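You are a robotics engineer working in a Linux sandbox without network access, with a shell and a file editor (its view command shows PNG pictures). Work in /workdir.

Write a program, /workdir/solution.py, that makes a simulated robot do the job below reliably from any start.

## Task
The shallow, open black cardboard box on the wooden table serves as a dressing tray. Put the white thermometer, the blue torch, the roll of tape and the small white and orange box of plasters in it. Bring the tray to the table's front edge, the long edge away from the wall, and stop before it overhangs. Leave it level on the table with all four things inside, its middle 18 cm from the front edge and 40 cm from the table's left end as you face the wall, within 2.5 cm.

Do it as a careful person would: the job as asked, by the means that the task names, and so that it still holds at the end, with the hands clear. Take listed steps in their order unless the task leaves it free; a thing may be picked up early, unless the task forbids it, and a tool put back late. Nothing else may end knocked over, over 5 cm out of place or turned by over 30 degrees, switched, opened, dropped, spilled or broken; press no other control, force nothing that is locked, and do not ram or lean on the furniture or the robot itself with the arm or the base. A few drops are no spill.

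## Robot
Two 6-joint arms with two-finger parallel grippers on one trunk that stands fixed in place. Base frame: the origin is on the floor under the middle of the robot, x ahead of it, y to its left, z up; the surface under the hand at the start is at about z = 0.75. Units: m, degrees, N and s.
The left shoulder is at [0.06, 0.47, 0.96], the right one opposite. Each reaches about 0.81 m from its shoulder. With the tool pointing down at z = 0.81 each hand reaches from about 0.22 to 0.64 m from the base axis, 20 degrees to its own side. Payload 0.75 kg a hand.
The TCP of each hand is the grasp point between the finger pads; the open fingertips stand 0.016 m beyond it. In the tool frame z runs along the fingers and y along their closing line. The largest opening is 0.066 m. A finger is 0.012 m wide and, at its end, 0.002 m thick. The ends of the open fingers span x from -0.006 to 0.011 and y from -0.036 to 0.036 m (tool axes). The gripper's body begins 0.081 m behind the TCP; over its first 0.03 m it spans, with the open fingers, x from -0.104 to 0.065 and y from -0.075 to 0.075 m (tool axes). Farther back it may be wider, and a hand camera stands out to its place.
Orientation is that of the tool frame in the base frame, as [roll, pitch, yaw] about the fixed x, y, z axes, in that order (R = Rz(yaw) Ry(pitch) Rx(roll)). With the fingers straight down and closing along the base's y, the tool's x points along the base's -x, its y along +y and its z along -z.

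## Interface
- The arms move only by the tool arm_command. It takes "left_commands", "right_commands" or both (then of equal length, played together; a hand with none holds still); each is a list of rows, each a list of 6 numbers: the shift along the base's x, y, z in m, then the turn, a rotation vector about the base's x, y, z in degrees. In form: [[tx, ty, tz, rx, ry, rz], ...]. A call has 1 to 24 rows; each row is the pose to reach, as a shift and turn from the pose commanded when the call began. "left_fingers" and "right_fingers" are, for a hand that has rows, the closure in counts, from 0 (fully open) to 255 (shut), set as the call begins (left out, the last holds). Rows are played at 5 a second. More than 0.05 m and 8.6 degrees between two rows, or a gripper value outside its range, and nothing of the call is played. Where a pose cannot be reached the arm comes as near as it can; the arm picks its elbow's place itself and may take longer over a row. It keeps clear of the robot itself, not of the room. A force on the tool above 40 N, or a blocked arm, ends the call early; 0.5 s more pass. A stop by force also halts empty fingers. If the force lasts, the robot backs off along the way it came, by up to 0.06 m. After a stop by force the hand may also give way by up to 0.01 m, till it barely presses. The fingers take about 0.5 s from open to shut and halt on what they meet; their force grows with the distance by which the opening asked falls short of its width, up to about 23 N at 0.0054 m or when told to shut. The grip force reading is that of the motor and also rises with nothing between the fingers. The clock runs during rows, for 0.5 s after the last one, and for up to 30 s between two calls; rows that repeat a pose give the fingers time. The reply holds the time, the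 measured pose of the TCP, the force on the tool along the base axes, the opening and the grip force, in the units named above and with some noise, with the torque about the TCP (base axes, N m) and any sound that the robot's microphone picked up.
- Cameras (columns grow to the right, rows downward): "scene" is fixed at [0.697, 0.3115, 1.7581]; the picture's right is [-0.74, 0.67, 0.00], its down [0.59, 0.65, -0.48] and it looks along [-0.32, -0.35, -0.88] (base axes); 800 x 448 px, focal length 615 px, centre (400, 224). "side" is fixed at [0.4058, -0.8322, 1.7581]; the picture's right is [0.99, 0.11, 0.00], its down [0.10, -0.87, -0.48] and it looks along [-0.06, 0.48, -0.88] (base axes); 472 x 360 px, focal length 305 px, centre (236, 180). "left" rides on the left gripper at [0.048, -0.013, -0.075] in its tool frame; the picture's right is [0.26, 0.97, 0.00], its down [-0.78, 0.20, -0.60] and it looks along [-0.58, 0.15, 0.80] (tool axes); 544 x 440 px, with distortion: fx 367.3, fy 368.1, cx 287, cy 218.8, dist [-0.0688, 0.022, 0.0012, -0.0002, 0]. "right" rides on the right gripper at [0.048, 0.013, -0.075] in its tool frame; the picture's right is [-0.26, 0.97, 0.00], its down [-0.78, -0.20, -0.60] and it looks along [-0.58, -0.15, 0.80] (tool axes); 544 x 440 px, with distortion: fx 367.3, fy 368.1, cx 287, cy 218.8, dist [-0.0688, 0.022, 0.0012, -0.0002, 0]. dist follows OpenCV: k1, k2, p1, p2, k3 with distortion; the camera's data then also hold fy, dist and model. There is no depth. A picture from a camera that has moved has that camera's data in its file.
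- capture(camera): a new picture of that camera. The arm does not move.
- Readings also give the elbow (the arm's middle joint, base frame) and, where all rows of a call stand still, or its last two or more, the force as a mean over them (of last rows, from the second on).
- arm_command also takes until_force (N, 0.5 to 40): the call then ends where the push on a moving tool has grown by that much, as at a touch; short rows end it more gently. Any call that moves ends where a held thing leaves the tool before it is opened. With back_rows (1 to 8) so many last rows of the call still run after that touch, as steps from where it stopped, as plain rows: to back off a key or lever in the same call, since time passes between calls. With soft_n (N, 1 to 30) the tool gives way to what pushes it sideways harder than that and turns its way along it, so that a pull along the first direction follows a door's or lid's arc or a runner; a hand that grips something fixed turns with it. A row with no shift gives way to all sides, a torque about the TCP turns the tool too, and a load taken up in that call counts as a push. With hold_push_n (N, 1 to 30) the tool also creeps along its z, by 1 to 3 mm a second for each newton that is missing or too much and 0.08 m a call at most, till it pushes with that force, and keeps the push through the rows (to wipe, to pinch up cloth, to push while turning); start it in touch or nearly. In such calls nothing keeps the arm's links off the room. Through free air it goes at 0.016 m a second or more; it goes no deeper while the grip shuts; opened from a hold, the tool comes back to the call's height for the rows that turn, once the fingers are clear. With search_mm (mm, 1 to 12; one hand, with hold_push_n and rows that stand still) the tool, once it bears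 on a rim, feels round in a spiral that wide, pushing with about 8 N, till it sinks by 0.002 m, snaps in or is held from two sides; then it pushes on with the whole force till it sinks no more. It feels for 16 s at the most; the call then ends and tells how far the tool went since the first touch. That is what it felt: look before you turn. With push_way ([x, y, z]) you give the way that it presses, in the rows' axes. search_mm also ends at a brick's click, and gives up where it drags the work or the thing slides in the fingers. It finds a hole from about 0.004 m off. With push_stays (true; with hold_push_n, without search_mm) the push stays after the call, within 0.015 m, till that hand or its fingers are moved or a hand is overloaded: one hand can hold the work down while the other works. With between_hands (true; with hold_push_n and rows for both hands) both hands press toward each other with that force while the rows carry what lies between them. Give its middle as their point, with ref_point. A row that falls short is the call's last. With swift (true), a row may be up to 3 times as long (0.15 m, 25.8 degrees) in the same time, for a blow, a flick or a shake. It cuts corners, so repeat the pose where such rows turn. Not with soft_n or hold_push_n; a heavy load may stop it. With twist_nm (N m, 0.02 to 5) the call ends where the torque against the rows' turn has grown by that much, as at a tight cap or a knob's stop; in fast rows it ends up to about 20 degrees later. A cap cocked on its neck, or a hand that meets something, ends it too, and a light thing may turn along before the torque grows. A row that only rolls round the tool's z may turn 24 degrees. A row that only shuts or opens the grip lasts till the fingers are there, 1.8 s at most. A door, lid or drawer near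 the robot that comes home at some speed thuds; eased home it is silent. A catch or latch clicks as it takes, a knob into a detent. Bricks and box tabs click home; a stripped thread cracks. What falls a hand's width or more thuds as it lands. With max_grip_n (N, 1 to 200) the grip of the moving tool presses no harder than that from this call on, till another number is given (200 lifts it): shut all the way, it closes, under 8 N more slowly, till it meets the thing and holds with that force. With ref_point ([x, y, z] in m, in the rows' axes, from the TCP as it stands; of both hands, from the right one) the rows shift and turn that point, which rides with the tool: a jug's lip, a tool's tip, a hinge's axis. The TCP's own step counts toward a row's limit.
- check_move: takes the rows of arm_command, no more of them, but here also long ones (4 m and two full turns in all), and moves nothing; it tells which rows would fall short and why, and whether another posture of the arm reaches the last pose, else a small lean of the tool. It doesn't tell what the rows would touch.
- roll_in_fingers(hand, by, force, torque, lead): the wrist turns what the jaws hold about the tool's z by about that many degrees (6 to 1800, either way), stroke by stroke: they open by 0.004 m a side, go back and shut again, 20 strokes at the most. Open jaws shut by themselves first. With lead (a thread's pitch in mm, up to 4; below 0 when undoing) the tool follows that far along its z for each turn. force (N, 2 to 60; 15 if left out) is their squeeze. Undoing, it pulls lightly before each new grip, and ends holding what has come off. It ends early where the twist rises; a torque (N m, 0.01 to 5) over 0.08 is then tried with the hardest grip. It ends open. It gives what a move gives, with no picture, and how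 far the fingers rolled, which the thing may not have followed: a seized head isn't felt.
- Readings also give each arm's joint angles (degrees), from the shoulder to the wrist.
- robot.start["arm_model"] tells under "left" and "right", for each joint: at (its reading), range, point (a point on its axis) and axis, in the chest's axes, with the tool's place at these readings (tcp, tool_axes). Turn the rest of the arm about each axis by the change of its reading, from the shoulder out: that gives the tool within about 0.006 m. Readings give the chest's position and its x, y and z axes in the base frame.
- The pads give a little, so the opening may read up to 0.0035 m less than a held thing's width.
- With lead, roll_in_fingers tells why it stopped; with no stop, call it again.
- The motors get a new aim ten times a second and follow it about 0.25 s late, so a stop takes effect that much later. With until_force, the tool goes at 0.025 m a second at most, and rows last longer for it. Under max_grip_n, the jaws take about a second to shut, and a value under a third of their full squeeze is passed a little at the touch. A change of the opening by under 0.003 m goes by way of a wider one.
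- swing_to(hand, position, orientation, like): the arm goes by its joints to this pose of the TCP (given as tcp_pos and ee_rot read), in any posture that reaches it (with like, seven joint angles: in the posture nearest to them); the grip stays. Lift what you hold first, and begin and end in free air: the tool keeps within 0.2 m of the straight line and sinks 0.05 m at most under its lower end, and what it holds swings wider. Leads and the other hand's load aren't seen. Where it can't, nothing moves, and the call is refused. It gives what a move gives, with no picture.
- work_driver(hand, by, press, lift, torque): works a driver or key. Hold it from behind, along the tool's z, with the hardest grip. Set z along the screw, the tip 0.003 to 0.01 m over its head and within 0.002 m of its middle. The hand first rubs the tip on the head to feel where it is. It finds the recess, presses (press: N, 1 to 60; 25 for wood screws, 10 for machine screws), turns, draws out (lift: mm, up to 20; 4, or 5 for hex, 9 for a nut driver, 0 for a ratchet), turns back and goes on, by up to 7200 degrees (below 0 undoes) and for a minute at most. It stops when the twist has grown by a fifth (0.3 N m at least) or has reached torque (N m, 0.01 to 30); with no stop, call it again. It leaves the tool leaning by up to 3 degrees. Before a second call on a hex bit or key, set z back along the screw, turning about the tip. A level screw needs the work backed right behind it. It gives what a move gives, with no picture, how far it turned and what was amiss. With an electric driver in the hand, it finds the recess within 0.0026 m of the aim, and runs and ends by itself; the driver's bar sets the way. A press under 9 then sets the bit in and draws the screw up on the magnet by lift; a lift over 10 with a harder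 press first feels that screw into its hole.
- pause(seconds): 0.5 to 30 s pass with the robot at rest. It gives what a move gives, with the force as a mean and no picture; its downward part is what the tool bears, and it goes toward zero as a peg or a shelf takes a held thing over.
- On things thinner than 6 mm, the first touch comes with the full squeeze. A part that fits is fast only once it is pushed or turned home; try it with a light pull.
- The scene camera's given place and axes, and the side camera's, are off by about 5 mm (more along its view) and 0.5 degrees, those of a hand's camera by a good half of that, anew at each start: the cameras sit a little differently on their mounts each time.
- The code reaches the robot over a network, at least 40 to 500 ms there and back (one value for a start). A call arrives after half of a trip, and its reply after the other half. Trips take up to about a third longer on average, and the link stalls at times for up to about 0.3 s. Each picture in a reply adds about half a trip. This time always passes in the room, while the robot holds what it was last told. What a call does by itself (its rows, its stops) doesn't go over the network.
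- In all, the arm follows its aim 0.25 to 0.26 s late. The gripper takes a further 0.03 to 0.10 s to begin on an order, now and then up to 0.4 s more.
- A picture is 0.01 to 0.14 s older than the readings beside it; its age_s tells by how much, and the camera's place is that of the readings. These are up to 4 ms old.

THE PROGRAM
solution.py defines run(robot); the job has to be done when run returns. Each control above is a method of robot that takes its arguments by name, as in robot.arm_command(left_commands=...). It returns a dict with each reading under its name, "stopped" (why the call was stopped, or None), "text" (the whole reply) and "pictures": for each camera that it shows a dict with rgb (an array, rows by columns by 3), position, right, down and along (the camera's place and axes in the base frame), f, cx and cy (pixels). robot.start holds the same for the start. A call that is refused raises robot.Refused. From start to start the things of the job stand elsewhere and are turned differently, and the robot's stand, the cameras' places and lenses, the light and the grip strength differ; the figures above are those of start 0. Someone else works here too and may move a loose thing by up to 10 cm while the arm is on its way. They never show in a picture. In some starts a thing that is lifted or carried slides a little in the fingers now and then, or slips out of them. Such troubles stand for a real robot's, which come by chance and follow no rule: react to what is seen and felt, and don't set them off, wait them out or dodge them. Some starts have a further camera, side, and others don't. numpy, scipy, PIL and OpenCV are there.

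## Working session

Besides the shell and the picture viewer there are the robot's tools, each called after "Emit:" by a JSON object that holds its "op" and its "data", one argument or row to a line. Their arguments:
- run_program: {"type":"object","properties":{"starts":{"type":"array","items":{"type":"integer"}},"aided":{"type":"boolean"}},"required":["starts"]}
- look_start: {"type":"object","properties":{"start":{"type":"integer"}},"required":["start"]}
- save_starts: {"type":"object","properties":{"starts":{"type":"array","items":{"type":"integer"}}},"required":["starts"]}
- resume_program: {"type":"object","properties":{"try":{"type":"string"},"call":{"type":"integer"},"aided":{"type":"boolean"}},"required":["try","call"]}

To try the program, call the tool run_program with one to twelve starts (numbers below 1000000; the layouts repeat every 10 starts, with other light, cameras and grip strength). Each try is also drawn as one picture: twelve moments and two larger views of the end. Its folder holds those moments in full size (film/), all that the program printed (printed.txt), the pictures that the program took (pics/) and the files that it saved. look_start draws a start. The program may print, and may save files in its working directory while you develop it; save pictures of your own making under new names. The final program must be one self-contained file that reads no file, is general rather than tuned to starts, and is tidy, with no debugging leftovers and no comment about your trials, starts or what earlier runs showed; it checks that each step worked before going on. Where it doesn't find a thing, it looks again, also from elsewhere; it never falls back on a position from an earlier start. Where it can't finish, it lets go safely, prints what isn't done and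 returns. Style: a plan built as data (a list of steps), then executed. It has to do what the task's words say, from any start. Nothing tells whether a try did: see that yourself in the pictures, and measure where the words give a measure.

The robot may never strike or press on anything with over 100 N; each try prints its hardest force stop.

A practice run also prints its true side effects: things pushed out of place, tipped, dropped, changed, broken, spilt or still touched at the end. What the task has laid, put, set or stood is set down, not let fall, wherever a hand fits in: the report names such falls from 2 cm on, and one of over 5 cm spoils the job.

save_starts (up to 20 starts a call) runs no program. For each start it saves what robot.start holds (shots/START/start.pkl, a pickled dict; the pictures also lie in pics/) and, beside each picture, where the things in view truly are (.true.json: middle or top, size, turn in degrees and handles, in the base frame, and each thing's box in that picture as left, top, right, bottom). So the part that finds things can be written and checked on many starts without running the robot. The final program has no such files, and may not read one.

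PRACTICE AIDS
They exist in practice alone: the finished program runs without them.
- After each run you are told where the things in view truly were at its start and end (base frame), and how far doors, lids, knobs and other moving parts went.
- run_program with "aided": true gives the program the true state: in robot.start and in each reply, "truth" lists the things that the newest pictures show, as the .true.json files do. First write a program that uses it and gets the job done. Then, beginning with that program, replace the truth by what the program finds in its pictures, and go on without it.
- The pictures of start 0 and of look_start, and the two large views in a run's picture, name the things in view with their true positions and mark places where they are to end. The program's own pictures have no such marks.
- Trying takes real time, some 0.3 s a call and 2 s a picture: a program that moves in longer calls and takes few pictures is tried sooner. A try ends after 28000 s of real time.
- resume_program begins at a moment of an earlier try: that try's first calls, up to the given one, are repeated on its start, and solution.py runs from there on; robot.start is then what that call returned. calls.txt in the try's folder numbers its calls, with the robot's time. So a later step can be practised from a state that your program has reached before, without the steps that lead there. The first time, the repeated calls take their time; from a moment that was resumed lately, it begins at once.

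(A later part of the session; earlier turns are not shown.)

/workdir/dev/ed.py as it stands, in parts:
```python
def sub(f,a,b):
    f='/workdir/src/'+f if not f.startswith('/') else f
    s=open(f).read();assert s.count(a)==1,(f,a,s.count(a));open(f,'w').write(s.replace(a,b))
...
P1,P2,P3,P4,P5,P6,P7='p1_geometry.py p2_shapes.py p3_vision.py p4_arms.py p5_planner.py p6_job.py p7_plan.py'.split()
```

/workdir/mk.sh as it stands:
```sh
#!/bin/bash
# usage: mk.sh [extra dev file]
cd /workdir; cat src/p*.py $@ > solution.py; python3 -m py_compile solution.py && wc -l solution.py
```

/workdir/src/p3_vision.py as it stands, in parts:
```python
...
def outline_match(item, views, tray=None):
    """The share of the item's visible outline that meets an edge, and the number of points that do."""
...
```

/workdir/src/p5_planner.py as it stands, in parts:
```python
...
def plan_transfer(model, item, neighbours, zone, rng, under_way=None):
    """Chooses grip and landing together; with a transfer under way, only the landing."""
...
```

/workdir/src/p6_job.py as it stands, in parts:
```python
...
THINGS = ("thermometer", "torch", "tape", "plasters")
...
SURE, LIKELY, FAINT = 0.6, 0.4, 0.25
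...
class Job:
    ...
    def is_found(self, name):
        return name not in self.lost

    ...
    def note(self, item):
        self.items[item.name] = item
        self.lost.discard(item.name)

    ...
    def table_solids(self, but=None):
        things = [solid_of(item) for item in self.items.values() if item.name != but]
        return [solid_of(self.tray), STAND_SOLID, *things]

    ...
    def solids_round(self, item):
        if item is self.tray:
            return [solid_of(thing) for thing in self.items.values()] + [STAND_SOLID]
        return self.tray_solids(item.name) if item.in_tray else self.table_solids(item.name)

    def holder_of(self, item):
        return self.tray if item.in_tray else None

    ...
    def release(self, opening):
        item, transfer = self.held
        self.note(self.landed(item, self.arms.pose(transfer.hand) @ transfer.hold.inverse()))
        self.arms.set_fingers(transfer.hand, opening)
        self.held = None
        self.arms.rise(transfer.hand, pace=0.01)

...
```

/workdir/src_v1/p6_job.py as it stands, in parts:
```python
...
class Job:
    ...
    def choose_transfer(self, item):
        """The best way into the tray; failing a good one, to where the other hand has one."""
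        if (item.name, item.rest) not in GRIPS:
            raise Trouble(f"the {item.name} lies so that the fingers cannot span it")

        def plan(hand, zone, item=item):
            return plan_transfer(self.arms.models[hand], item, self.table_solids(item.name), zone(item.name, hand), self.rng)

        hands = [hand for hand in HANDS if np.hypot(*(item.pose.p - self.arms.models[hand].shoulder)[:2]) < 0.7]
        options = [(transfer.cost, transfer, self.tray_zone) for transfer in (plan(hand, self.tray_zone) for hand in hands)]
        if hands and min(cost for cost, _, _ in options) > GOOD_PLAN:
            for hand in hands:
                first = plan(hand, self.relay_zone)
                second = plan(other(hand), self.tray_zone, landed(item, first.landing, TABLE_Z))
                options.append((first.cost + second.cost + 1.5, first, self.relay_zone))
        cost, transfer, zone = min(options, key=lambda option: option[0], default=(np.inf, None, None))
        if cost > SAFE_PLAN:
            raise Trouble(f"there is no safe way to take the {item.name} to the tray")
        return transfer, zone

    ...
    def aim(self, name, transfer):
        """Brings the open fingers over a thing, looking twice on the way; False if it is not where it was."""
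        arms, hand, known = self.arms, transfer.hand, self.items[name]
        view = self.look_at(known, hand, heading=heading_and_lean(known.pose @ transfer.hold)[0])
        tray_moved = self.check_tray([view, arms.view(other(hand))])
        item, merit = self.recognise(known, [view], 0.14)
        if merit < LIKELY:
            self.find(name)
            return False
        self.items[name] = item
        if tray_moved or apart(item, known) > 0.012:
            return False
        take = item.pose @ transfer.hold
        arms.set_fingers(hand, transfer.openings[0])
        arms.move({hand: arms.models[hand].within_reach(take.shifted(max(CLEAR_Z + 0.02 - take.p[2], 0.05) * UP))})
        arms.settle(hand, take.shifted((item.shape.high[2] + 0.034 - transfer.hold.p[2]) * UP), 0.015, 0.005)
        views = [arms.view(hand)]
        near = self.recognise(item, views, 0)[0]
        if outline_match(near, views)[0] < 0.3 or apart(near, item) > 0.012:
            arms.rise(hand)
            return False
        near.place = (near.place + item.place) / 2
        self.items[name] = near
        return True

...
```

```bash
cd /workdir; cat src/p5_planner.py src/p7_plan.py; cat dev/dbg.py dev/fault.py dev/f1.py dev/summ.py
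```

```text
# ---------------------------------------------------------------- choosing poses

@dataclass
class Solid:
    """An upright block with rounded corners to keep a margin from; a hollow one is all that lies round it."""
    pose: Pose
    half: np.ndarray
    top: float
    margin: float = 0.015
    rounding: float = 0.0
    hollow: bool = False

    def distance(self, points):
        local = np.abs(self.pose.to_inner(points))
        level = corner_distance(local[..., 0] - self.half[0], local[..., 1] - self.half[1]) - self.rounding
        return corner_distance(-level if self.hollow else level, points[..., 2] - self.top)


def solid_of(item, margin=0.012):
    rounding = item.shape.high[0] * item.shape.round
    return Solid(item.pose, item.shape.high[:2] - rounding, item.floor + item.shape.high[2], margin, rounding)


def tray_walls(tray):
    return Solid(tray.pose, np.array(TRAY_SIZE[:2]) / 2 - TRAY_WALL, RIM_Z, hollow=True)


STAND_SOLID = Solid(Pose(np.mean(STAND, 1), np.eye(3)), np.ptp(STAND, axis=1)[:2] / 2, STAND[2][1])


def tightness(gap, margin):
    """A cost that is nil at the wanted margin and 5 at a touch."""
    lack = np.maximum(1 - gap / margin, 0)
    return lack ** 2 + 4 * lack ** 4


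def crowding(solids, points):
    return sum(tightness(solid.distance(points).min(-1), solid.margin) for solid in solids)


def cheapest(cost, bounds, rng):
    """A random search that goes on refining its best candidates; gives the best one and its cost."""
    low, high = np.array(bounds, float).T
    choices = rng.uniform(low, high, (2000, len(low)))
    costs = cost(choices)
    for keep, spread in zip(np.geomspace(70, 5, 36).astype(int), np.geomspace(0.25, 0.008, 36)):
        parents = choices[costs.argsort()[:keep]]
        size = (400 // keep + 2, *parents.shape)
        steps = rng.normal(0, spread * (high - low), size) * (rng.random(size) < 0.4)
        steps[0] = 0
        brood = np.clip(parents + steps, low, high)
        brood_costs = cost(brood.reshape(-1, len(low))).reshape(size[:2])
        choices, costs = brood[brood_costs.argmin(0), np.arange(keep)], brood_costs.min(0)
    return choices[costs.argmin()], costs.min()


def fingertips_at(p, heading, pitch, roll=0.0, opening=0.0):
    """The tool pose whose fingertips reach down to p; it leans in the plane of the pads and across it."""
    axes = tool_pose(p, heading, (turn_z(heading) @ vector(pitch, roll, 0)[..., None])[..., 0]).axes
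    return Pose(p + vector(0, 0, 0.008 * np.abs(np.sin(pitch)) + opening / 2 * np.abs(np.sin(roll))) - axes @ FINGERTIPS, axes)


@dataclass
class Grip:
    """How a thing may be held: its width, the squeeze, and where along it and how high the fingertips go."""
    width: float
    force: float
    along: tuple
    height: tuple
    tilt: float


GRIPS = {
    ("thermometer", "lying"): Grip(0.020, 15, (-0.035, 0.0), (-0.002, -0.002), 0.35),
    ("torch", "lying"): Grip(0.030, 20, (-0.035, 0.012), (0.004, 0.007), 0.35),
    ("tape", "lying"): Grip(0.036, 15, (0.0, 0.0), (0.004, 0.010), 0.3),
    ("tape", "on edge"): Grip(0.036, 15, (0.0, 0.0), (0.004, 0.007), 0.3),
    ("plasters", "standing"): Grip(0.024, 15, (-0.012, 0.012), (0.045, 0.072), 0.04),
    ("plasters", "on edge"): Grip(0.024, 15, (-0.02, 0.02), (0.015, 0.04), 0.04),
}


@dataclass
class Zone:
    """Where a thing may be set down, what stands there, and a cost for each point in it."""
    pose: Pose
    half: tuple
    solids: list
    preference: Callable


@dataclass
class Transfer:
    """A way to move a thing: the tool's pose on it, the openings to take and to leave it, and where it lands."""
    hand: str
    hold: Pose
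    openings: np.ndarray
    landing: Pose
    choice: np.ndarray
    cost: float


def plan_transfer(model, item, neighbours, zone, rng, under_way=None):
    """Chooses grip and landing together; with a transfer under way, only the landing."""
    grip, shape = GRIPS[item.name, item.rest], item.shape
    body = shape.edge[np.unique(np.round(shape.edge / 0.009), axis=0, return_index=True)[1]]
    body = np.vstack([body[body[:, 2] < 0.02], shape.corners[ConvexHull(shape.corners).vertices]])
    centre = shape.high[2] / 2 * UP

    def poses(choices):
        along, height, heading, pitch, roll, gap, slack, x, y, yaw, tilt_x, tilt_y, lift = choices.T
        heading = heading if shape.round else np.round(heading / np.pi) * np.pi
        hold = fingertips_at(vector(along, 0, height), heading, pitch, roll, grip.width + 2 * gap)
        landing = Pose(vector(x, y, 0), turn(vector(tilt_x, tilt_y, 0)) @ turn_z(yaw))
        thing, hand = landing.to_outer(body), (landing @ hold).to_outer(gripper_at(model.hand, grip.width + 2 * slack))
        up = vector(0, 0, lift - np.minimum(thing[..., 2].min(1), hand[..., 2].min(1)))
        room_needed = np.concatenate([thing * [1, 1, 0], hand + up[:, None]], 1)
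        return hold, zone.pose @ landing.shifted(up), zone.pose.to_outer(room_needed)

    def cost(choices):
        along, height, _, pitch, roll, gap, slack, _, _, _, tilt_x, tilt_y, lift = choices.T
        hold, landing, room_needed = poses(choices)
        take, leave = item.pose @ hold, landing @ hold
        fall = landing.to_outer(centre[None])[:, 0, 2] - zone.pose.p[2] - centre[2]
        total = (model.strain(leave) + model.strain(leave.shifted(vector(0, 0, OVER_RIM - lift)))
                 + crowding(zone.solids, room_needed) + zone.preference(landing.p) + (fall / 0.014) ** 2
                 + (tilt_x ** 2 + tilt_y ** 2) / grip.tilt ** 2 + tightness(slack, 0.004 + shape.high[2] / 8))
        if under_way:
            return total
        return (total + model.strain(take) + model.strain(take.shifted(OVER_RIM * UP)) + tightness(gap, 0.015)
                + crowding(neighbours, take.to_outer(gripper_at(model.hand, grip.width + 2 * gap)))
                + 1.5 * pitch ** 2 + 3 * np.abs(roll) / grip.tilt
                + ((along - np.mean(grip.along)) / 0.04) ** 2 + (4 * (height - grip.height[0]) / shape.high[2]) ** 2)

    tilts = -grip.tilt, grip.tilt
    taking = [grip.along, grip.height, (-1.5 * np.pi, 1.5 * np.pi), (-0.6, 0.6), 0.7 * np.array(tilts), (0.005, 0.015)]
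    if under_way:
        taking = [(value, value) for value in under_way.choice[:len(taking)]]
    leaving = [(0.003, 0.015), *((-half, half) for half in zone.half), (-4, 4), tilts, tilts, (0, 0.035)]
    choice, total = cheapest(cost, taking + leaving, rng)
    hold, landing, _ = poses(choice[None])
    return Transfer(model.hand, hold[0], grip.width + 2 * choice[5:7], landing[0], choice, total)


PINCH_OPENING = 0.028


def plan_pull(model, tray, way, solids, rng):
    """A pinch on a wall of the tray from which it can be slid along way: cost, hand, pose, and the part of the way."""
    def pinches(choices):
        wall, flip, along, pitch, _ = choices.T
        wall = wall.astype(int)
        normal, halves = wall * np.pi / 2, np.array(TRAY_SIZE[:2]) / 2
        point = ((halves[wall % 2] - TRAY_WALL / 2)[:, None] * toward(normal) + (TRAY_SIZE[2] - 0.028) * UP
                 + (along * (halves[1 - wall % 2] - 0.04))[:, None] * toward(normal + np.pi / 2))
        return tray.pose @ fingertips_at(point, normal + np.sign(flip) * np.pi / 2, pitch)

    def cost(choices):
        pitch, part = choices.T[3:]
        pinch = pinches(choices)
        lever = pinch.p - tray.pose.p
        return (model.strain(pinch.shifted(0.05 * UP)) + model.strain(pinch.shifted(part[:, None] * way + 0.05 * UP))
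                + crowding(solids, pinch.to_outer(gripper_at(model.hand, PINCH_OPENING))) + 2 * pitch ** 2
                + (np.cross(lever, unit(way))[:, 2] / 0.07) ** 2 - 3 * dot(lever, unit(way)) + 8 * (1 - part))

    choice, total = cheapest(cost, [(0, 3.99), (-1, 1), (-1, 1), (-0.5, 0.5), (0.3, 1)], rng)
    return total, model.hand, pinches(choice[None])[0], choice[4] * way


def plan_look(model, item, solids, distance, heading=None):
    """A pose from which the hand's camera sees a thing between the open fingers: cost and pose."""
    leans = np.linspace(-0.5, 0.5, 9)
    headings, lean_x, lean_y = (grid.ravel() for grid in np.meshgrid(np.arange(24) * np.pi / 12, leans, leans))
    poses = tool_pose(item.middle, headings, vector(lean_x, lean_y, 0))
    poses = poses.shifted(poses.axes @ [0.42 * distance - 0.006, 0, -0.92 * distance])
    poses = poses.shifted(vector(0, 0, np.maximum(CLEAR_Z + 0.025 - poses.p[:, 2], 0)))
    targets = item.pose.to_outer(block(*(item.shape.high - item.shape.low))) * 0.8 + 0.2 * item.middle
    sight = poses.to_outer(np.array([[0.048, 0, -0.075]])) - targets
    rays = targets + np.linspace(0.05, 0.5, 10)[:, None, None, None] * sight
    hidden = np.any([solid.distance(rays) < 0 for solid in solids], (0, 1)).mean(1)
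    costs = 4 * model.strain(poses) + 3 * hidden + 2 * (lean_x ** 2 + lean_y ** 2)
    costs += 0.15 * np.abs(wrap(headings - (model.bearing(item.middle) if heading is None else heading)))
    return costs.min(), poses[costs.argmin()]


# ---------------------------------------------------------------- the plan

@dataclass(eq=False)
class Step:
    """An act and the test that it has worked. Steps of one stage may be done in any order."""
    stage: int
    title: str
    act: Callable
    done: Callable
    arguments: tuple = ()
    tries: int = 4


PLAN = [
    Step(1, "survey the table", Job.survey, lambda job: job.table is not None),
    *(Step(2, f"find the {name}", Job.find, Job.is_found, (name,), tries=3) for name in THINGS),
    *(Step(2, f"put the {name} in the tray", Job.load, Job.is_loaded, (name,), tries=6) for name in THINGS),
    Step(3, "bring the tray to its place", Job.bring_tray, lambda job: job.tray_miss < GOAL_TOLERANCE / 2, tries=8),
    Step(4, "take the hands away", Job.withdraw, lambda job: job.finished),
]
MOST_ATTEMPTS = 60


def attempt(robot, title, act, *arguments):
    try:
        act(*arguments)
        return True
    except (Trouble, robot.Refused) as trouble:
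        print(f"{title}: {trouble}")
        return False


def run(robot):
    job = Job(robot)
    failures = dict.fromkeys(PLAN, 0)
    for _ in range(MOST_ATTEMPTS):
        pending = [step for step in PLAN if not step.done(job, *step.arguments)]
        if not pending:
            print("Done: all four things are in the tray, and the tray is at its place.")
            return
        open_steps = [step for step in pending if step.stage == pending[0].stage and failures[step] < step.tries]
        if not open_steps:
            break
        step = min(open_steps, key=lambda step: failures[step] // 2)
        if not attempt(robot, step.title, step.act, job, *step.arguments):
            any(attempt(robot, "let go", job.let_go) for _ in range(3))
        failures[step] = 0 if step.done(job, *step.arguments) else failures[step] + 1
    print("Not done:", "; ".join(step.title for step in PLAN if not step.done(job, *step.arguments)))


import pickle, sys, time, functools
np.set_printoptions(precision=1,suppress=True,linewidth=200)
_F=open('log.txt','w');_R={'views':[],'recs':[],'events':[]};_S={}
_N={'digital thermometer':'thermometer','pocket torch':'torch','plaster tape roll':'tape','box of fabric plasters':'plasters','black shoe box':'tray'}
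def _log(*a):
    print('%6.1f'%_S['arms'].reply['t'],'#%d'%_S.get('calls',0),*a,file=_F,flush=True)
def _fmt(it): return '%s/%s%s(%.0f,%.0f,%.0f)'%(it.name[:5],it.rest[:4],'*' if it.in_tray else '',it.place[0]*1e3,it.place[1]*1e3,np.degrees(wrap(it.place[2])))
def _truth(r):
    t=r.get('truth')
    if isinstance(t,dict): t=t.get('things')
    for x in t or []:
        if x['name'] in _N and 'centre' in x: _S.setdefault('T',{})[_N[x['name']]]=(np.array(x['centre']),x.get('yaw',0),_S['arms'].reply['t'],x.get('tilt',0))
def _tr(n):
    if n not in _S.get('T',{}): return ''
    c,y,t,tl=_S['T'][n];return 'true(%.0f,%.0f,%.0f,%.0f,t%.0f%s)'%(*(c*1e3),y,tl,'' if t==_S['arms'].reply['t'] else ' old')
class _Robot:
    def __init__(s,r): s.r=r;s.start=r.start;s.Refused=r.Refused
    def arm_command(s,**k):
        r=s.r.arm_command(**k);_S['calls']=_S.get('calls',0)+1
        _R['events'].append((k,{a:b for a,b in r.items() if a not in('pictures','text','truth')}))
        if r['stopped']: _log('STOPPED',r['stopped'])
        if 'sound' in r['text'] or 'heard' in r['text']: _log('SOUND',[l for l in r['text'].split('\n') if 'sound' in l or 'heard' in l])
        return r
    def pause(s,**k):
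        _S['calls']=_S.get('calls',0)+1;return s.r.pause(**k)
    def capture(s,**k):
        r=s.r.capture(**k);_S['calls']=_S.get('calls',0)+1;_truth(r);_S['pic']=r['pictures'][k['camera']];return r
def _wrap(cls,name,after):
    f=getattr(cls,name) if cls else globals()[name]
    def g(*a,**k):
        r=f(*a,**k);after(r,*a,**k);return r
    setattr(cls,name,g) if cls else globals().__setitem__(name,g)
def _enter(name):
    f=getattr(Job,name)
    def g(job,*a,**k):
        _S['job']=job;_log('>',name,*[x for x in a if isinstance(x,str)]);return f(job,*a,**k)
    setattr(Job,name,g)
def _view(v,arms,hand):
    pic=dict(_S['pic']);pic['rgb']=cv2.imencode('.png',pic['rgb'])[1];v.index=len(_R['views'])
    _R['views'].append(dict(hand=hand,pic=pic,reading=(arms.reading(hand).p,arms.reading(hand).axes),opening=arms.opening(hand),offsets=arms.models[hand].offsets.copy(),wood=v.wood,t=arms.reply['t'],T=dict(_S.get('T',{})),held=_S.get('job') and _S['job'].held and _S['job'].held[0].name))
_pack=lambda it:(it.name,it.rest,it.place.copy(),it.floor)
def _rec(r,job,item,views,reach):
    _R['recs'].append(dict(item=_pack(item),views=[v.index for v in views],reach=reach,found=_pack(r[0]),merit=r[1],tray=_pack(job.tray)))
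    _log('   rec%d'%(len(_R['recs'])-1),[v.index for v in views][-4:],_fmt(item),'->',_fmt(r[0]),'%.2f'%r[1],_tr(item.name))
def _held(r,job,views):
    if job.held:
        it,t=job.held;e=job.arms.pose(t.hand)@t.hold.inverse();_log('   held expected',e.to_outer((it.shape.high[2]/2*UP)[None])[0]*1e3,'%.0f'%np.degrees(np.arctan2(e.axes[1,0],e.axes[0,0])),_tr(it.name))
_wrap(Job,'check_tray',_held)
def _search(r,views,name,*a,**k): _log('     search',len(views),_fmt(r[0]),'%.2f'%r[1])
def _lower(r,arms,hand,goal):
    p=arms.pose(hand);_log('   lower left %.1f'%(r*1e3),'err',(p.p-goal.p)*1e3,'%.1f'%np.degrees(np.linalg.norm(turn_vector(p.axes@goal.axes.T))),'F',np.round(arms.reply[hand+'_wrist_force']))
def _move(r,arms,goals,*a,**k):
    for h,g in goals.items():
        p=arms.pose(h);print('            mv',h[0],(g.p*1e3).round(),'err',(p.p-g.p)*1e3,'%.1f'%np.degrees(np.linalg.norm(turn_vector(p.axes@g.axes.T))),'F',np.round(arms.reply[h+'_wrist_force']),'w%.1f'%(arms.opening(h)*1e3),np.round(arms.reply[h+'_joint angles']),file=_F)
def _choose(r,job,item):
    t=r[0];c=t.choice;_log('   plan',t.hand,r[1].__name__,'c%.1f al%.0f h%.0f pit%.0f/%.0f gap%.0f/%.0f'%(t.cost,c[0]*1e3,c[1]*1e3,c[3]*57,c[4]*57,c[5]*1e3,c[6]*1e3),_fmt(job.landed(item,t.landing)),'tilt%.0f lift%.0f'%(57*np.hypot(*c[10:12]),c[12]*1e3))
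_wrap(Arms,'__init__',lambda r,a,robot:_S.update(arms=a))
_wrap(Arms,'view',_view);_wrap(Job,'recognise',_rec);_wrap(None,'search',_search);_wrap(Arms,'lower',_lower);_wrap(Arms,'move',_move);_wrap(Job,'choose_transfer',_choose)
_wrap(Arms,'set_fingers',lambda r,a,h,o,*f:_log('   fingers',h[0],'%.0f -> %.1f'%(o*1e3,a.opening(h)*1e3),'N',a.reply[h+'_finger_force']))
_wrap(Job,'measure_tray',lambda r,j:_log('   tray miss %.0f'%(j.tray_miss*1e3),'goal',j.goal*1e3))
_wrap(None,'plan_pull',lambda r,*a:_log('   pull c%.1f'%r[0],r[1],r[2].p*1e3,r[3]*1e3))
for _n in 'survey find aim take set_down check_landing let_go measure_tray withdraw'.split(): _enter(_n)
for _s in PLAN: _s.act=getattr(Job,_s.act.__name__)
_attempt=attempt
def attempt(robot,title,act,*a):
    def f(*a):
        try: act(*a)
        except (Trouble,robot.Refused) as t: _log('TROUBLE',title,t);raise
    return _attempt(robot,title,f,*a)
_run=run
def run(robot):
    _R['start']={k:v for k,v in robot.start.items() if k not in('pictures','truth')}
    try: _run(_Robot(robot))
    finally: pickle.dump(_R,open('rec.pkl','wb'))


# test-only: opens the fingers on purpose to imitate a slip
_FAULT={}
_move0=Arms.move
def _fault_move(arms,goals,*a,**k):
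    r=_move0(arms,goals,*a,**k);job=_S.get('job')
    if job and job.held and not _FAULT.get('done'):
        it,t=job.held
        if 'name' not in _FAULT:
            key=int(round(_R['start']['left_tcp_pos'][0]*1e4))
            _FAULT['name'],_FAULT['where']=FAULTS[key%len(FAULTS)];_log('FAULT plan',_FAULT)
        e=arms.pose(t.hand)@t.hold.inverse();over=job.landed(it,e).in_tray;h=e.p[2]-TABLE_Z
        if it.name==_FAULT['name'] and arms.squeezing[t.hand] and {'lift':h>.1 and not over,'over':over and h>.1,'in':over and h<.075}[_FAULT['where']]:
            _FAULT['done']=True;_log('FAULT drop at %.0f'%(h*1e3))
            arms.set_fingers(t.hand,arms.opening(t.hand)+.008);arms.set_fingers(t.hand,0.0);raise Trouble('test slip')
    return r
Arms.move=_fault_move
FAULTS=[('plasters','in'),('torch','over'),('tape','over'),('thermometer','over'),('plasters','over')]
import sys,re,glob,numpy as np
for d in sorted(sum((glob.glob('/workdir/runs/'+a) for a in sys.argv[1:]),[])):
    L=[l for l in open(d+'/log.txt') if ' mv ' not in l];o=[];cur=''
    for l in L:
        t=l[:6].strip();m=re.search(r'> (\w+) ?(\w*)',l[6:14+30]) if re.match(r'\s*[\d.]+ #\d+ >',l) else None
        if m:
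            cur=m[1][:4]+':'+m[2][:5]
            if m[1] in('find','let_go'): o.append(f'[{t} {m[1]} {m[2]}]')
        elif 'STOPPED' in l or 'TROUBLE' in l or 'SOUND' in l: o.append('!!'+l.strip()[:150])
        elif ' plan ' in l:
            m=re.search(r'plan (\w)\w+ (\w)\w+ c([\d.-]+).* (\w+)/',l[:l.index('(')]);o.append(f'{m[4][:3]}{m[1].upper()}{"r" if m[2]=="r" else ""}{m[3]}')
        elif 'lower left' in l:
            v=float(re.search(r'left (\S+)',l)[1])
            if v>6.5 or v<-3: o.append(f'<{cur} left {v}>')
        elif 'held expected' in l and 'true' in l:
            e=np.array(re.search(r'\[(.*?)\]',l)[1].split(),float);T=re.search(r'true\((.*?),t(\d+)',l);tr=np.array(T[1].split(',')[:3],float)
            if np.linalg.norm(e-tr)>14 and 'old' not in l: o.append(f'<{cur} held off {(tr-e).round()} t{T[2]}>')
        elif 'tray miss' in l: o.append('miss'+re.search(r'miss (\d+)',l)[1])
        elif re.search(r'rec\d+ ',l) and 'true' in l and 'old' not in l:
            m=re.search(r'(rec\d+) .*? (\w+)/\S+?\((\S+?),(\S+?),\S+ -> \w+/(\S+?)\((\S+?),(\S+?),\S+ ([\d.]+) true\((\S+?),(\S+?),',l)
            if not m: continue
            a,b,c=(np.array([m[i],m[i+1]],float) for i in(3,6,9))
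            if np.linalg.norm(a-c)>20: o.append(f'<{m[1]} {m[2]} moved {np.linalg.norm(a-c):.0f}>')
            if np.linalg.norm(b-c)>14: o.append(f'<{m[1]} {m[2]} {m[5]} err {np.linalg.norm(b-c):.0f} m{m[8]}>')
    print(d.split('/')[-1][4:],' '.join(o))
```

```bash
cd /workdir; cat src/p6_job.py
```

```text
# ---------------------------------------------------------------- the job

THINGS = ("thermometer", "torch", "tape", "plasters")
SURVEY = ((0.34, 0.18, 1.06, 75, 0), (0.27, 0.19, 1.10, 0, -15), (0.27, 0.27, 1.06, -35, 5),
          (0.33, 0.38, 1.06, -90, -5), (0.44, 0.27, 1.03, -135, -10))
SURE, LIKELY, FAINT = 0.6, 0.4, 0.25
GOOD_PLAN, SAFE_PLAN = 2.5, 12.0
EMPTY_GRIP = 0.0012


def other(hand):
    return HANDS[1 - HANDS.index(hand)]


def area_round(point, reach):
    middle = np.clip(point[:2], *np.transpose(WORK_AREA))
    return [(max(value - reach, low), min(value + reach, high)) for value, (low, high) in zip(middle, WORK_AREA)]


def apart(one, another):
    """The farthest that any part of a thing lies from its place in another finding of it."""
    if one.rest != another.rest:
        return np.inf
    swing = abs(wrap(one.place[2] - another.place[2], one.shape.period)) * one.shape.high[0]
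    return np.linalg.norm(one.place[:2] - another.place[:2]) + swing


class Job:
    """What is known of the table, and the acts that the plan is made of."""

    def __init__(self, robot):
        self.arms = Arms(robot)
        self.rng = np.random.default_rng(1)
        self.table = self.tray = self.held = None
        self.items = {}
        self.lost = set(THINGS)
        self.retakes = dict.fromkeys(THINGS, 0)
        self.snags = []
        self.sweep_turns = itertools.cycle((0, 15, -15))
        self.tray_miss = np.inf
        self.finished = False

    # -------- what is known

    @property
    def goal(self):
        return self.table.pose.to_outer(vector(GOAL_FROM_FRONT - TABLE_SIZE[0] / 2, TABLE_SIZE[1] / 2 - GOAL_FROM_LEFT, 0))[0]

    def is_found(self, name):
        return name not in self.lost

    def is_loaded(self, name):
        """A thing that has fallen into the tray is still to be taken up and set down properly."""
        return self.is_found(name) and self.items[name].in_tray and not self.retakes[name]

    def note(self, item):
        self.items[item.name] = item
        self.lost.discard(item.name)

    def landed(self, item, pose):
        """The thing as it would rest if it were let go in this pose."""
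        inside = solid_of(self.tray).distance(pose.p * [1, 1, 0] + TABLE_Z * UP)[0] < 0
        return replace(item, place=np.r_[pose.p[:2], np.arctan2(pose.axes[1, 0], pose.axes[0, 0])],
                       floor=TRAY_FLOOR_Z if inside else TABLE_Z)

    def table_solids(self, but=None):
        things = [solid_of(item) for item in self.items.values() if item.name != but]
        return [solid_of(self.tray), STAND_SOLID, *things]

    def tray_solids(self, but=None):
        things = [item for item in self.items.values() if item.name != but and (item.in_tray or item.shape.high[2] > 0.06)]
        return [tray_walls(self.tray), *(solid_of(item, 0.009) for item in things)]

    def solids_round(self, item):
        if item is self.tray:
            return [solid_of(thing) for thing in self.items.values()] + [STAND_SOLID]
        return self.tray_solids(item.name) if item.in_tray else self.table_solids(item.name)

    def holder_of(self, item):
        return self.tray if item.in_tray else None

    def tray_zone(self, name, hand):
        """Each hand fills its own end of the tray first, and keeps off spots where something has been in the way."""
        def preference(points):
            local = self.tray.pose.to_inner(points)
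            snagged = sum(3 * ramp(np.linalg.norm((local - snag)[:, :2], axis=1), 0.06, 0) for snag in self.snags)
            return snagged - 4 * SIDE[hand] * (points[:, 1] - self.tray.place[1]) + 0.3

        return Zone(self.tray.pose.shifted((TRAY_FLOOR_Z - TABLE_Z) * UP), (0.11, 0.055), self.tray_solids(name), preference)

    def relay_zone(self, name, hand):
        """The part of the table before the tray, where the other hand can take a thing over."""
        taker = self.arms.models[other(hand)]
        front = max(self.table.place[0] - TABLE_SIZE[0] / 2, STAND[0][1]) + 0.07

        def preference(points):
            return np.maximum(np.linalg.norm((points - taker.shoulder)[:, :2], axis=1) - 0.52, 0) / 0.02

        solids = [replace(solid, margin=0.03) for solid in self.table_solids(name)]
        return Zone(Pose(vector(front + 0.07, 0, TABLE_Z), np.eye(3)), (0.07, 0.2), solids, preference)

    def move_tray_to(self, tray):
        """Takes note of a new place of the tray; what lies in it goes along."""
        change = wrap(tray.place[2] - self.tray.place[2], np.pi)
        tray.place[2] = self.tray.place[2] + change
        for item in self.items.values():
            if item.in_tray:
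                item.place = np.r_[(tray.pose @ self.tray.pose.inverse() @ item.pose).p[:2], item.place[2] + change]
        self.tray = tray

    # -------- looking

    def sweep(self):
        """Pictures of the whole table from both hands, turned a little differently each time."""
        views, extra = [], next(self.sweep_turns)
        for x, y, z, heading, tilt in SURVEY:
            headings = {hand: SIDE[hand] * np.radians(heading + extra) for hand in HANDS}
            self.arms.move({hand: tool_pose([x, SIDE[hand] * y - 0.02, z], angle, np.radians(tilt) * toward(angle))
                            for hand, angle in headings.items()})
            views += [self.arms.view(hand) for hand in HANDS]
        return views

    def survey(self):
        """Finds the table, the tray and the things, and the errors of the arms' readings."""
        views = self.sweep()
        self.table, self.tray = find_table_and_tray(views, self.rng)
        matches = [search(views, name, WORK_AREA, self.tray) for name in THINGS]
        calibrate(views, [self.table, self.tray, *(item for item, merit in matches if merit > SURE)], (5, 3, 3))
        self.items = {item.name: item for item, merit in matches if merit > FAINT}
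        self.lost = {item.name for item, merit in matches if merit < SURE}

    def stand_by(self, hand):
        """Takes a hand out of the other's way, to where its camera watches the tray."""
        x, y, _ = self.tray.place
        p = vector(np.clip(x - 0.14, 0.26, 0.4), SIDE[hand] * max(SIDE[hand] * y + 0.27, 0.3), 1.08)
        heading = np.arctan2(y - p[1], x - p[0])
        pose = tool_pose(p, heading, 0.12 * toward(heading))
        if self.arms.miss(hand, pose) > 0.025:
            self.arms.rise(hand)
            self.arms.move({hand: pose})

    def look_at(self, item, hand, distance, heading=None):
        """A view of a thing from one hand, and one of the tray from the other."""
        self.stand_by(other(hand))
        self.arms.rise(hand)
        if self.arms.opening(hand) < WIDEST - 0.004:
            self.arms.set_fingers(hand, WIDEST)
        self.arms.move({hand: plan_look(self.arms.models[hand], item, self.solids_round(item), distance, heading)[1]})
        return [self.arms.view(hand), self.arms.view(other(hand))]

    def look_from_both_sides(self, item):
        hands = sorted(HANDS, key=lambda hand: -SIDE[hand] * item.place[1])
        return [view for hand in hands for view in self.look_at(item, hand, 0.26)]

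    def recognise(self, item, views, reach):
        """The thing as the views show it, at its known place or else within reach of it, and its likeness."""
        found = fit(item, views, self.holder_of(item))
        merit = likeness(found, views, self.holder_of(item))
        if merit < SURE and reach:
            tray = None if item.name == "tray" else self.tray
            rival, rival_merit = search(views, item.name, area_round(item.place, reach), tray, item.in_tray)
            if rival_merit > merit + 0.2 * item.in_tray:
                found, merit = rival, rival_merit
        found.place[2] = item.place[2] + wrap(found.place[2] - item.place[2], found.shape.period)
        return found, merit

    def check_tray(self, views):
        """Notes it if the tray has been moved, and tells whether it has."""
        found, merit = self.recognise(self.tray, views, 0.14)
        moved = merit > LIKELY and apart(found, self.tray) > 0.008
        if moved:
            self.move_tray_to(found)
        return moved

    def review(self, name, views):
        """Notes where the views show a thing that has been set down, and tells whether they do show it."""
        known = self.items[name]
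        found, merit = self.recognise(known, views, 0.15)
        if merit < (FAINT if apart(found, known) < 0.02 else LIKELY):
            found, merit = search(views, name, area_round(known.place, 0.25), self.tray)
            if merit < SURE:
                return False
        self.note(found)
        return True

    def find(self, name):
        """Looks for a thing from more and more places: round where it was last, in the tray, and all over the table."""
        last = self.items.get(name, self.tray)
        views = []
        for target, area, enough in ((last, area_round(last.place, 0.22), SURE), (self.tray, WORK_AREA, SURE),
                                     (None, WORK_AREA, LIKELY)):
            views += self.look_from_both_sides(target) if target else self.sweep()
            self.check_tray(views)
            outside, merit = search(views, name, area, self.tray)
            inside, inner_merit = search(views, name, area_round(self.tray.place, 0.13), self.tray, inside=True)
            if max(merit, inner_merit) > enough:
                return self.note(outside if merit > inner_merit else inside)
        if not last.in_tray:
            raise Trouble(f"the {name} is nowhere to be seen")
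        print(f"The {name} fell over the tray and is not on the table, but it does not show clearly in the tray.")
        self.note(inside if inner_merit > FAINT else last)
        self.retakes[name] = 0

    # -------- loading

    def choose_transfer(self, item):
        """The best way into the tray; failing a good one, to where the other hand has one."""
        if (item.name, item.rest) not in GRIPS:
            raise Trouble(f"the {item.name} lies so that the fingers cannot span it")

        def plan(hand, zone, item=item):
            return plan_transfer(self.arms.models[hand], item, self.solids_round(item), zone(item.name, hand), self.rng)

        hands = [hand for hand in HANDS if np.hypot(*(item.pose.p - self.arms.models[hand].shoulder)[:2]) < 0.7]
        options = [(transfer.cost, transfer, self.tray_zone) for transfer in (plan(hand, self.tray_zone) for hand in hands)]
        if hands and not item.in_tray and min(cost for cost, _, _ in options) > GOOD_PLAN:
            for hand in hands:
                first = plan(hand, self.relay_zone)
                second = plan(other(hand), self.tray_zone, self.landed(item, first.landing))
                options.append((first.cost + second.cost + 1.5, first, self.relay_zone))
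        cost, transfer, zone = min(options, key=lambda option: option[0], default=(np.inf, None, None))
        if cost > SAFE_PLAN:
            raise Trouble(f"there is no safe way to take the {item.name} to the tray")
        return transfer, zone

    def load(self, name):
        """Puts a thing in the tray, by way of the other hand if need be."""
        for _ in range(4):
            if not self.is_found(name) or self.is_loaded(name):
                return
            self.retakes[name] -= self.items[name].in_tray
            transfer, zone = self.choose_transfer(self.items[name])
            if self.aim(name, transfer):
                self.take(name, transfer)
                self.set_down(name, transfer, zone)
                self.check_landing(name, transfer.hand)

    def aim(self, name, transfer):
        """Brings the open fingers over a thing, looking twice on the way; False if it is not where it was."""
        arms, hand, known = self.arms, transfer.hand, self.items[name]
        views = self.look_at(known, hand, 0.15, heading_and_lean(known.pose @ transfer.hold)[0])
        tray_moved = self.check_tray(views)
        item, merit = self.recognise(known, views[:1], 0.14)
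        if merit < LIKELY:
            self.lost.add(name)
            self.find(name)
            return False
        self.note(item)
        if tray_moved or apart(item, known) > 0.012:
            return False
        take = item.pose @ transfer.hold
        arms.set_fingers(hand, transfer.openings[0])
        arms.move({hand: arms.models[hand].above(take, max(CLEAR_Z + 0.02, take.p[2] + 0.05))})
        arms.settle(hand, take.shifted((item.shape.high[2] + 0.034 - transfer.hold.p[2]) * UP), 0.015, 0.005)
        views = [arms.view(hand)]
        near = self.recognise(item, views, 0)[0]
        if outline_match(near, views, self.holder_of(near))[0] < 0.3 or apart(near, item) > 0.012:
            arms.rise(hand)
            return False
        self.note(replace(near, place=(near.place + item.place) / 2))
        return True

    def take(self, name, transfer):
        arms, hand, item = self.arms, transfer.hand, self.items[name]
        grip = GRIPS[name, item.rest]
        if arms.lower(hand, item.pose @ transfer.hold) > 0.011:
            raise Trouble(f"the fingers met something on their way down to the {name}")
        self.held = item, transfer
        arms.set_fingers(hand, 0.0, grip.force)
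        self.held = item, replace(transfer, hold=item.pose.inverse() @ arms.pose(hand))
        if abs(arms.opening(hand) - grip.width) > 0.009:
            raise Trouble(f"the fingers have missed the {name}")
        arms.rise(hand, CLEAR_Z + transfer.hold.p[2] + 0.005)
        self.check_hold()

    def check_hold(self):
        item, transfer = self.held
        if self.arms.opening(transfer.hand) < EMPTY_GRIP:
            raise Trouble(f"the {item.name} has slipped out")

    def set_down(self, name, transfer, zone):
        arms, hand, (item, holding) = self.arms, transfer.hand, self.held
        for _ in range(3):
            leave = transfer.landing @ holding.hold
            hang = max(leave.p[2] - transfer.landing.to_outer(item.shape.corners)[:, 2].min(), 0.02)
            arms.move({hand: arms.models[hand].above(leave, CLEAR_Z + 0.005 + hang)}, 0.02)
            if not self.check_tray([arms.view(other(hand))]):
                break
            transfer = plan_transfer(arms.models[hand], item, [], zone(name, hand), self.rng, transfer)
            if transfer.cost > SAFE_PLAN:
                raise Trouble(f"the tray has gone out of reach of the {name}")
        arms.settle(hand, leave.shifted((RIM_Z + 0.012 + hang - leave.p[2]) * UP), 0.015, 0.004)
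        if arms.lower(hand, leave) > 0.018:
            self.snags.append(self.tray.pose.to_inner(transfer.landing.p[None])[0])
            self.let_go()
            self.review_tray(self.look_from_both_sides(self.tray))
            raise Trouble(f"the {name} met something on its way down")
        self.check_hold()
        self.release(transfer.openings[1])
        self.retakes[name] = 0

    def release(self, opening):
        item, transfer = self.held
        self.note(self.landed(item, self.arms.pose(transfer.hand) @ transfer.hold.inverse()))
        self.arms.set_fingers(transfer.hand, opening)
        self.held = None
        self.arms.rise(transfer.hand, pace=0.01)

    def check_landing(self, name, hand):
        """A thing that was set on the tray's floor counts as there even if others hide it, unless it shows outside."""
        views = []
        for looker in (hand, other(hand)):
            views += self.look_at(self.items[name], looker, 0.2, heading_and_lean(self.arms.pose(looker))[0])
            if self.review(name, views):
                return
        if not self.items[name].in_tray:
            self.lost.add(name)

    def review_tray(self, views):
        self.check_tray(views)
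        for name in filter(self.is_loaded, THINGS):
            self.review(name, views)

    def let_go(self):
        """After a trouble: sets back what is still held, opens the fingers and lifts the hands."""
        arms = self.arms
        arms.wait(1.5)
        if self.held:
            item, transfer = self.held
            hand, back = transfer.hand, item.pose @ transfer.hold
            if arms.opening(hand) > EMPTY_GRIP:
                if np.linalg.norm((arms.pose(hand).p - back.p)[:2]) > 0.015:
                    height = CLEAR_Z + transfer.hold.p[2] + 0.005
                    arms.rise(hand, height)
                    arms.move({hand: arms.models[hand].above(back, height)}, 0.02)
                    arms.settle(hand, back.shifted(OVER_RIM * UP), 0.015, 0.004)
                arms.lower(hand, back)
            else:
                self.retakes[item.name] = 3
            self.release(transfer.openings[0])
            self.lost.add(item.name)
        for hand in HANDS:
            if arms.squeezing[hand]:
                arms.set_fingers(hand, arms.opening(hand) + PINCH_OPENING)
            arms.rise(hand)

    # -------- bringing the tray

    def measure_tray(self):
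        """Looks at the tray from both sides, and notes how far it is from its place."""
        tray, merit = self.recognise(self.tray, self.look_from_both_sides(self.tray), 0.25)
        if merit < LIKELY:
            raise Trouble("the tray does not show clearly")
        self.move_tray_to(tray)
        self.tray_miss = np.linalg.norm(self.goal - tray.pose.p)

    def bring_tray(self):
        """Slides the tray to its place by a pinch on one wall, and measures where it got to."""
        arms = self.arms
        if np.isinf(self.tray_miss):
            self.measure_tray()
        if self.tray_miss < GOAL_TOLERANCE / 3:
            return
        self.tray_miss = np.inf
        solids = self.solids_round(self.tray)
        cost, hand, pinch, way = min((plan_pull(model, self.tray, self.goal - self.tray.pose.p, solids, self.rng)
                                      for model in arms.models.values()), key=lambda plan: plan[0])
        if cost > SAFE_PLAN:
            raise Trouble("no hand can get hold of the tray")
        self.stand_by(other(hand))
        arms.set_fingers(hand, PINCH_OPENING)
        arms.move({hand: arms.models[hand].above(pinch, pinch.p[2] + 0.09)})
        arms.settle(hand, pinch.shifted(0.042 * UP), 0.015, 0.004)
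        if self.check_tray([arms.view(other(hand))]):
            raise Trouble("the tray has been moved")
        if arms.lower(hand, pinch) > 0.008:
            raise Trouble("the fingers met something on their way down to the tray's wall")
        arms.set_fingers(hand, 0.0)
        pinch, first = pinch.shifted((arms.pose(hand).p[2] - pinch.p[2]) * UP), self.tray
        for part in [*np.linspace(0, 1, int(np.linalg.norm(way) / 0.02) + 2)[1:], 1]:
            if not EMPTY_GRIP < arms.opening(hand) < TRAY_WALL + 0.004:
                raise Trouble("the tray's wall is not between the fingers")
            arms.move({hand: pinch.shifted(part * way)}, 0.005)
            self.move_tray_to(replace(first, place=first.place + part * way))
        arms.set_fingers(hand, PINCH_OPENING)
        arms.rise(hand, pace=0.01)
        self.measure_tray()

    def withdraw(self):
        """Takes the hands away, and sees from there that all has stayed as it should."""
        for hand in HANDS:
            self.stand_by(hand)
        self.review_tray([self.arms.view(hand) for hand in HANDS])
        if np.linalg.norm(self.goal - self.tray.pose.p) > 0.8 * GOAL_TOLERANCE:
            self.tray_miss = np.inf
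        self.finished = np.isfinite(self.tray_miss) and all(map(self.is_loaded, THINGS))
```

```bash
cd /workdir; for s in 32 34; do echo == $s; grep -v ' mv ' runs/013_start$s/log.txt | awk '/FAULT drop/{f=1} f{print; n++} n>42{exit}' | cut -c1-190; done; ls runs/013_start32
```

```text
== 32
  67.8 #42 FAULT drop at 150
  67.8 #43 SOUND ['heard: thud']
  70.1 #43    fingers r 27 -> 26.4 N 0.1
  72.5 #44    fingers r 0 -> 0.0 N 16.5
  72.5 #44 TROUBLE put the thermometer in the tray test slip
  72.5 #44 > let_go
  76.6 #46    fingers r 50 -> 50.3 N 0.0
  76.6 #46 > find thermometer
  78.9 #47    fingers r 66 -> 66.2 N 0.0
  89.6 #56    rec3 [13, 14, 15, 16] tray/leve(571,-41,90) -> tray/leve(571,-42,90) 0.78 true(568,-42,792,-90,t0)
  89.6 #56      search 4 therm/lyin(601,-314,-8) 0.13
  89.6 #56      search 4 therm/lyin*(559,-101,-10) 0.55
 103.7 #66    rec4 [17, 18, 19, 20] tray/leve(571,-41,90) -> tray/leve(571,-42,90) 0.82 true(568,-42,792,-90,t0)
 103.7 #66      search 8 therm/lyin(629,-450,-12) 0.23
 103.7 #66      search 8 therm/lyin*(557,-100,-10) 0.59
 131.1 #87    rec5 [27, 28, 29, 30] tray/leve(571,-41,90) -> tray/leve(571,-42,90) 0.84 true(568,-42,792,-90,t0)
 131.1 #87      search 18 therm/lyin(630,-450,-15) 0.29
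 131.1 #87      search 18 therm/lyin*(557,-101,-9) 0.60
 131.1 #87    plan right tray_zone c5.9 al-5 h-2 pit-7/-6 gap10/5 therm/lyin*(572,-102,5) tilt7 lift0
 131.1 #87 > aim thermometer
 141.4 #92    rec6 [31, 32] tray/leve(571,-41,90) -> tray/leve(570,-42,90) 0.85 true(568,-42,792,-90,t0)
 141.4 #92      search 1 therm/lyin*(556,-99,-9) 0.58
 141.4 #92    rec7 [31] therm/lyin*(557,-101,-9) -> therm/lyin*(556,-99,-9) 0.57 true(562,-102,759,-10,t0)
 143.6 #93    fingers r 41 -> 41.0 N 0.0
 151.2 #98    rec8 [33] therm/lyin*(556,-99,-9) -> therm/lyin*(561,-103,-10) 0.00 true(562,-102,759,-10,t0)
 151.2 #98 > take thermometer
 158.1 #105    lower left 5.8 err [ 1.9 -0.1  5.9] 0.4 F [-23. -18.   8.]
 161.1 #106    fingers r 0 -> 19.1 N 12.1
 164.9 #108 > set_down thermometer
 167.8 #111    rec9 [34] tray/leve(571,-41,90) -> tray/leve(561,-36,89) 0.79 true(559,-36,792,-91,t0)
 167.8 #111    held expected [ 563.7 -106.   899.8] 5 true(568,-103,902,3,t10)
 171.3 #114    rec10 [35] tray/leve(561,-36,89) -> tray/leve(561,-36,89) 0.82 true(559,-36,792,-91,t0)
 171.3 #114    held expected [ 555.8 -106.5  897.4] 2 true(559,-104,899,0,t10)
 187.7 #129    lower left -3.5 err [-1.  -1.5 -3.5] 0.0 F [-6. -3.  2.]
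 189.5 #130    fingers r 29 -> 29.4 N 0.0
 194.1 #132 > check_landing thermometer right
 195.5 #133    fingers r 66 -> 66.1 N 0.0
 199.9 #137      search 2 therm/lyin*(557,-99,2) 0.48
 199.9 #137    rec11 [36, 37] therm/lyin*(560,-101,1) -> therm/lyin*(556,-99,2) 0.47 true(562,-100,759,2,t0)
 199.9 #137    plan left tray_zone c4.6 al-31 h7 pit26/-0 gap11/8 torch/lyin*(569,13,125) tilt15 lift1
 199.9 #137 > aim torch
 214.5 #142    rec12 [38, 39] tray/leve(561,-36,89) -> tray/leve(562,-36,89) 0.91 true(559,-36,792,-91,t0)
 214.5 #142    rec13 [38] torch/lyin(338,245,-111) -> torch/lyin(338,245,-111) 0.68 true(337,243,767,-111,t2)
== 34
 154.1 #88 FAULT drop at 151
 154.1 #89 SOUND ['heard: thud']
 155.8 #89    fingers l 36 -> 36.5 N 0.1
 159.6 #90    fingers l 0 -> 0.5 N 0.0
 159.6 #90 TROUBLE put the torch in the tray test slip
 159.6 #90 > let_go
 163.9 #92    fingers l 57 -> 57.2 N 0.1
 163.9 #92 > find torch
 165.7 #93    fingers l 66 -> 66.2 N 0.1
 180.1 #102    rec8 [19, 20, 21, 22] tray/leve(524,2,91) -> tray/leve(523,3,91) 0.84 true(520,6,792,-90,t0)
 180.1 #102      search 4 torch/lyin(517,123,-93) 0.00
 180.1 #102      search 4 torch/lyin*(529,57,86) 0.63
 180.1 #102    plan left tray_zone c3.6 al-2 h7 pit-14/-6 gap12/6 torch/lyin*(526,53,84) tilt4 lift11
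 180.1 #102 > aim torch
 190.5 #107    rec9 [23, 24] tray/leve(524,2,91) -> tray/leve(524,3,90) 0.92 true(520,6,792,-90,t0)
 190.5 #107      search 1 torch/lyin*(531,57,87) 0.58
 190.5 #107    rec10 [23] torch/lyin*(529,57,86) -> torch/lyin*(531,57,88) 0.58 true(525,60,771,85,t3)
 193.5 #108    fingers l 54 -> 55.1 N 0.1
 200.7 #112    rec11 [25] torch/lyin*(531,57,88) -> torch/lyin*(526,59,86) 0.56 true(525,60,771,85,t3)
 200.7 #112 > take torch
 212.2 #121    lower left -0.3 err [-0.6  0.6 -0.3] 0.3 F [-2.  2.  5.]
 215.6 #122    fingers l 0 -> 28.6 N 17.6
 219.8 #124 > set_down torch
 223.0 #127    rec12 [26] tray/leve(524,2,91) -> tray/leve(524,4,90) 0.92 true(520,6,792,-90,t0)
 223.0 #127    held expected [521.9  58.  909.6] 85 true(520,60,907,84,t5)
 243.3 #142    lower left -4.7 err [-1.5  2.6 -4.7] 0.7 F [-19.  16.   1.]
 245.0 #143    fingers l 43 -> 42.5 N 0.1
 250.1 #145 > check_landing torch left
 251.9 #146    fingers l 66 -> 65.8 N 0.1
 257.5 #150      search 2 torch/lyin*(528,53,87) 0.56
 257.5 #150    rec13 [27, 28] torch/lyin*(524,56,85) -> torch/lyin*(529,53,88) 0.53 true(521,58,771,85,t3)
 257.5 #150    plan right tray_zone c3.6 al0 h5 pit0/-2 gap14/6 tape/lyin*(496,-37,-108) tilt14 lift11
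 257.5 #150 > aim tape
 271.5 #155    rec14 [29, 30] tray/leve(524,2,91) -> tray/leve(524,3,91) 0.90 true(520,6,792,-90,t0)
 271.5 #155    rec15 [29] tape/lyin(491,-332,1) -> tape/lyin(491,-332,3) 0.86 true(484,-325,762,111,t0)
 274.4 #156    fingers r 65 -> 65.4 N 0.0
 280.8 #161    rec16 [31] tape/lyin(491,-332,3) -> tape/lyin(490,-334,3) 0.86 true(484,-325,762,111,t0)
 280.8 #161 > take tape
 288.7 #167    lower left 0.2 err [-0.5 -0.5  0.2] 0.2 F [-16.  -7.   7.]
 292.5 #168    fingers r 0 -> 34.9 N 14.5
 296.6 #170 > set_down tape
 310.7 #175    rec17 [32] tray/leve(524,2,91) -> tray/leve(524,3,91) 0.90 true(520,6,792,-90,t0)
 310.7 #175    held expected [489.6 -44.8 899.8] -108 true(488,-42,902,0,t14)
calls.txt
film
film.png
log.txt
pics
printed.txt
rec.pkl
solution.py
```

```bash
cd /workdir/dev; cat ed.py; cp -r ../src ../src_v2; python3 - <<'E'
from ed import *
sub(P6,"        self.retakes = dict.fromkeys(THINGS, 0)\n","")
sub(P6,'''        """A thing that has fallen into the tray is still to be taken up and set down properly."""
        return self.is_found(name) and self.items[name].in_tray and not self.retakes[name]''','''        return self.is_found(name) and self.items[name].in_tray''')
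sub(P6,"""        self.note(inside if inner_merit > FAINT else last)
        self.retakes[name] = 0
""","""        self.note(inside if inner_merit > FAINT else last)
""")
sub(P6,"            self.retakes[name] -= self.items[name].in_tray\n","")
sub(P6,"""        self.release(transfer.openings[1])
        self.retakes[name] = 0
""","""        self.release(transfer.openings[1])
""")
sub(P6,"""            else:
                self.retakes[item.name] = 3
""","")
sub(P6,"if hands and not item.in_tray and min(","if hands and min(")
sub(P6,"outline_match(near, views, self.holder_of(near))[0]","outline_match(near, views)[0]")
sub(P6,"plan_transfer(self.arms.models[hand], item, self.solids_round(item), zone(item.name, hand), self.rng)","plan_transfer(self.arms.models[hand], item, self.table_solids(item.name), zone(item.name, hand), self.rng)")
E
cd ..; grep -n retakes src/*.py; ./mk.sh
```

```text
def sub(f,a,b):
    f='/workdir/src/'+f if not f.startswith('/') else f
    s=open(f).read();assert s.count(a)==1,(f,a,s.count(a));open(f,'w').write(s.replace(a,b))
def between(f,a,b,new):
    f='/workdir/src/'+f
    s=open(f).read();assert s.count(a)==1,(a,s.count(a));i=s.index(a);j=s.index(b,i+len(a)) if b else len(s);open(f,'w').write(s[:i]+new+s[j:])
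P1,P2,P3,P4,P5,P6,P7='p1_geometry.py p2_shapes.py p3_vision.py p4_arms.py p5_planner.py p6_job.py p7_plan.py'.split()
1417 solution.py
```

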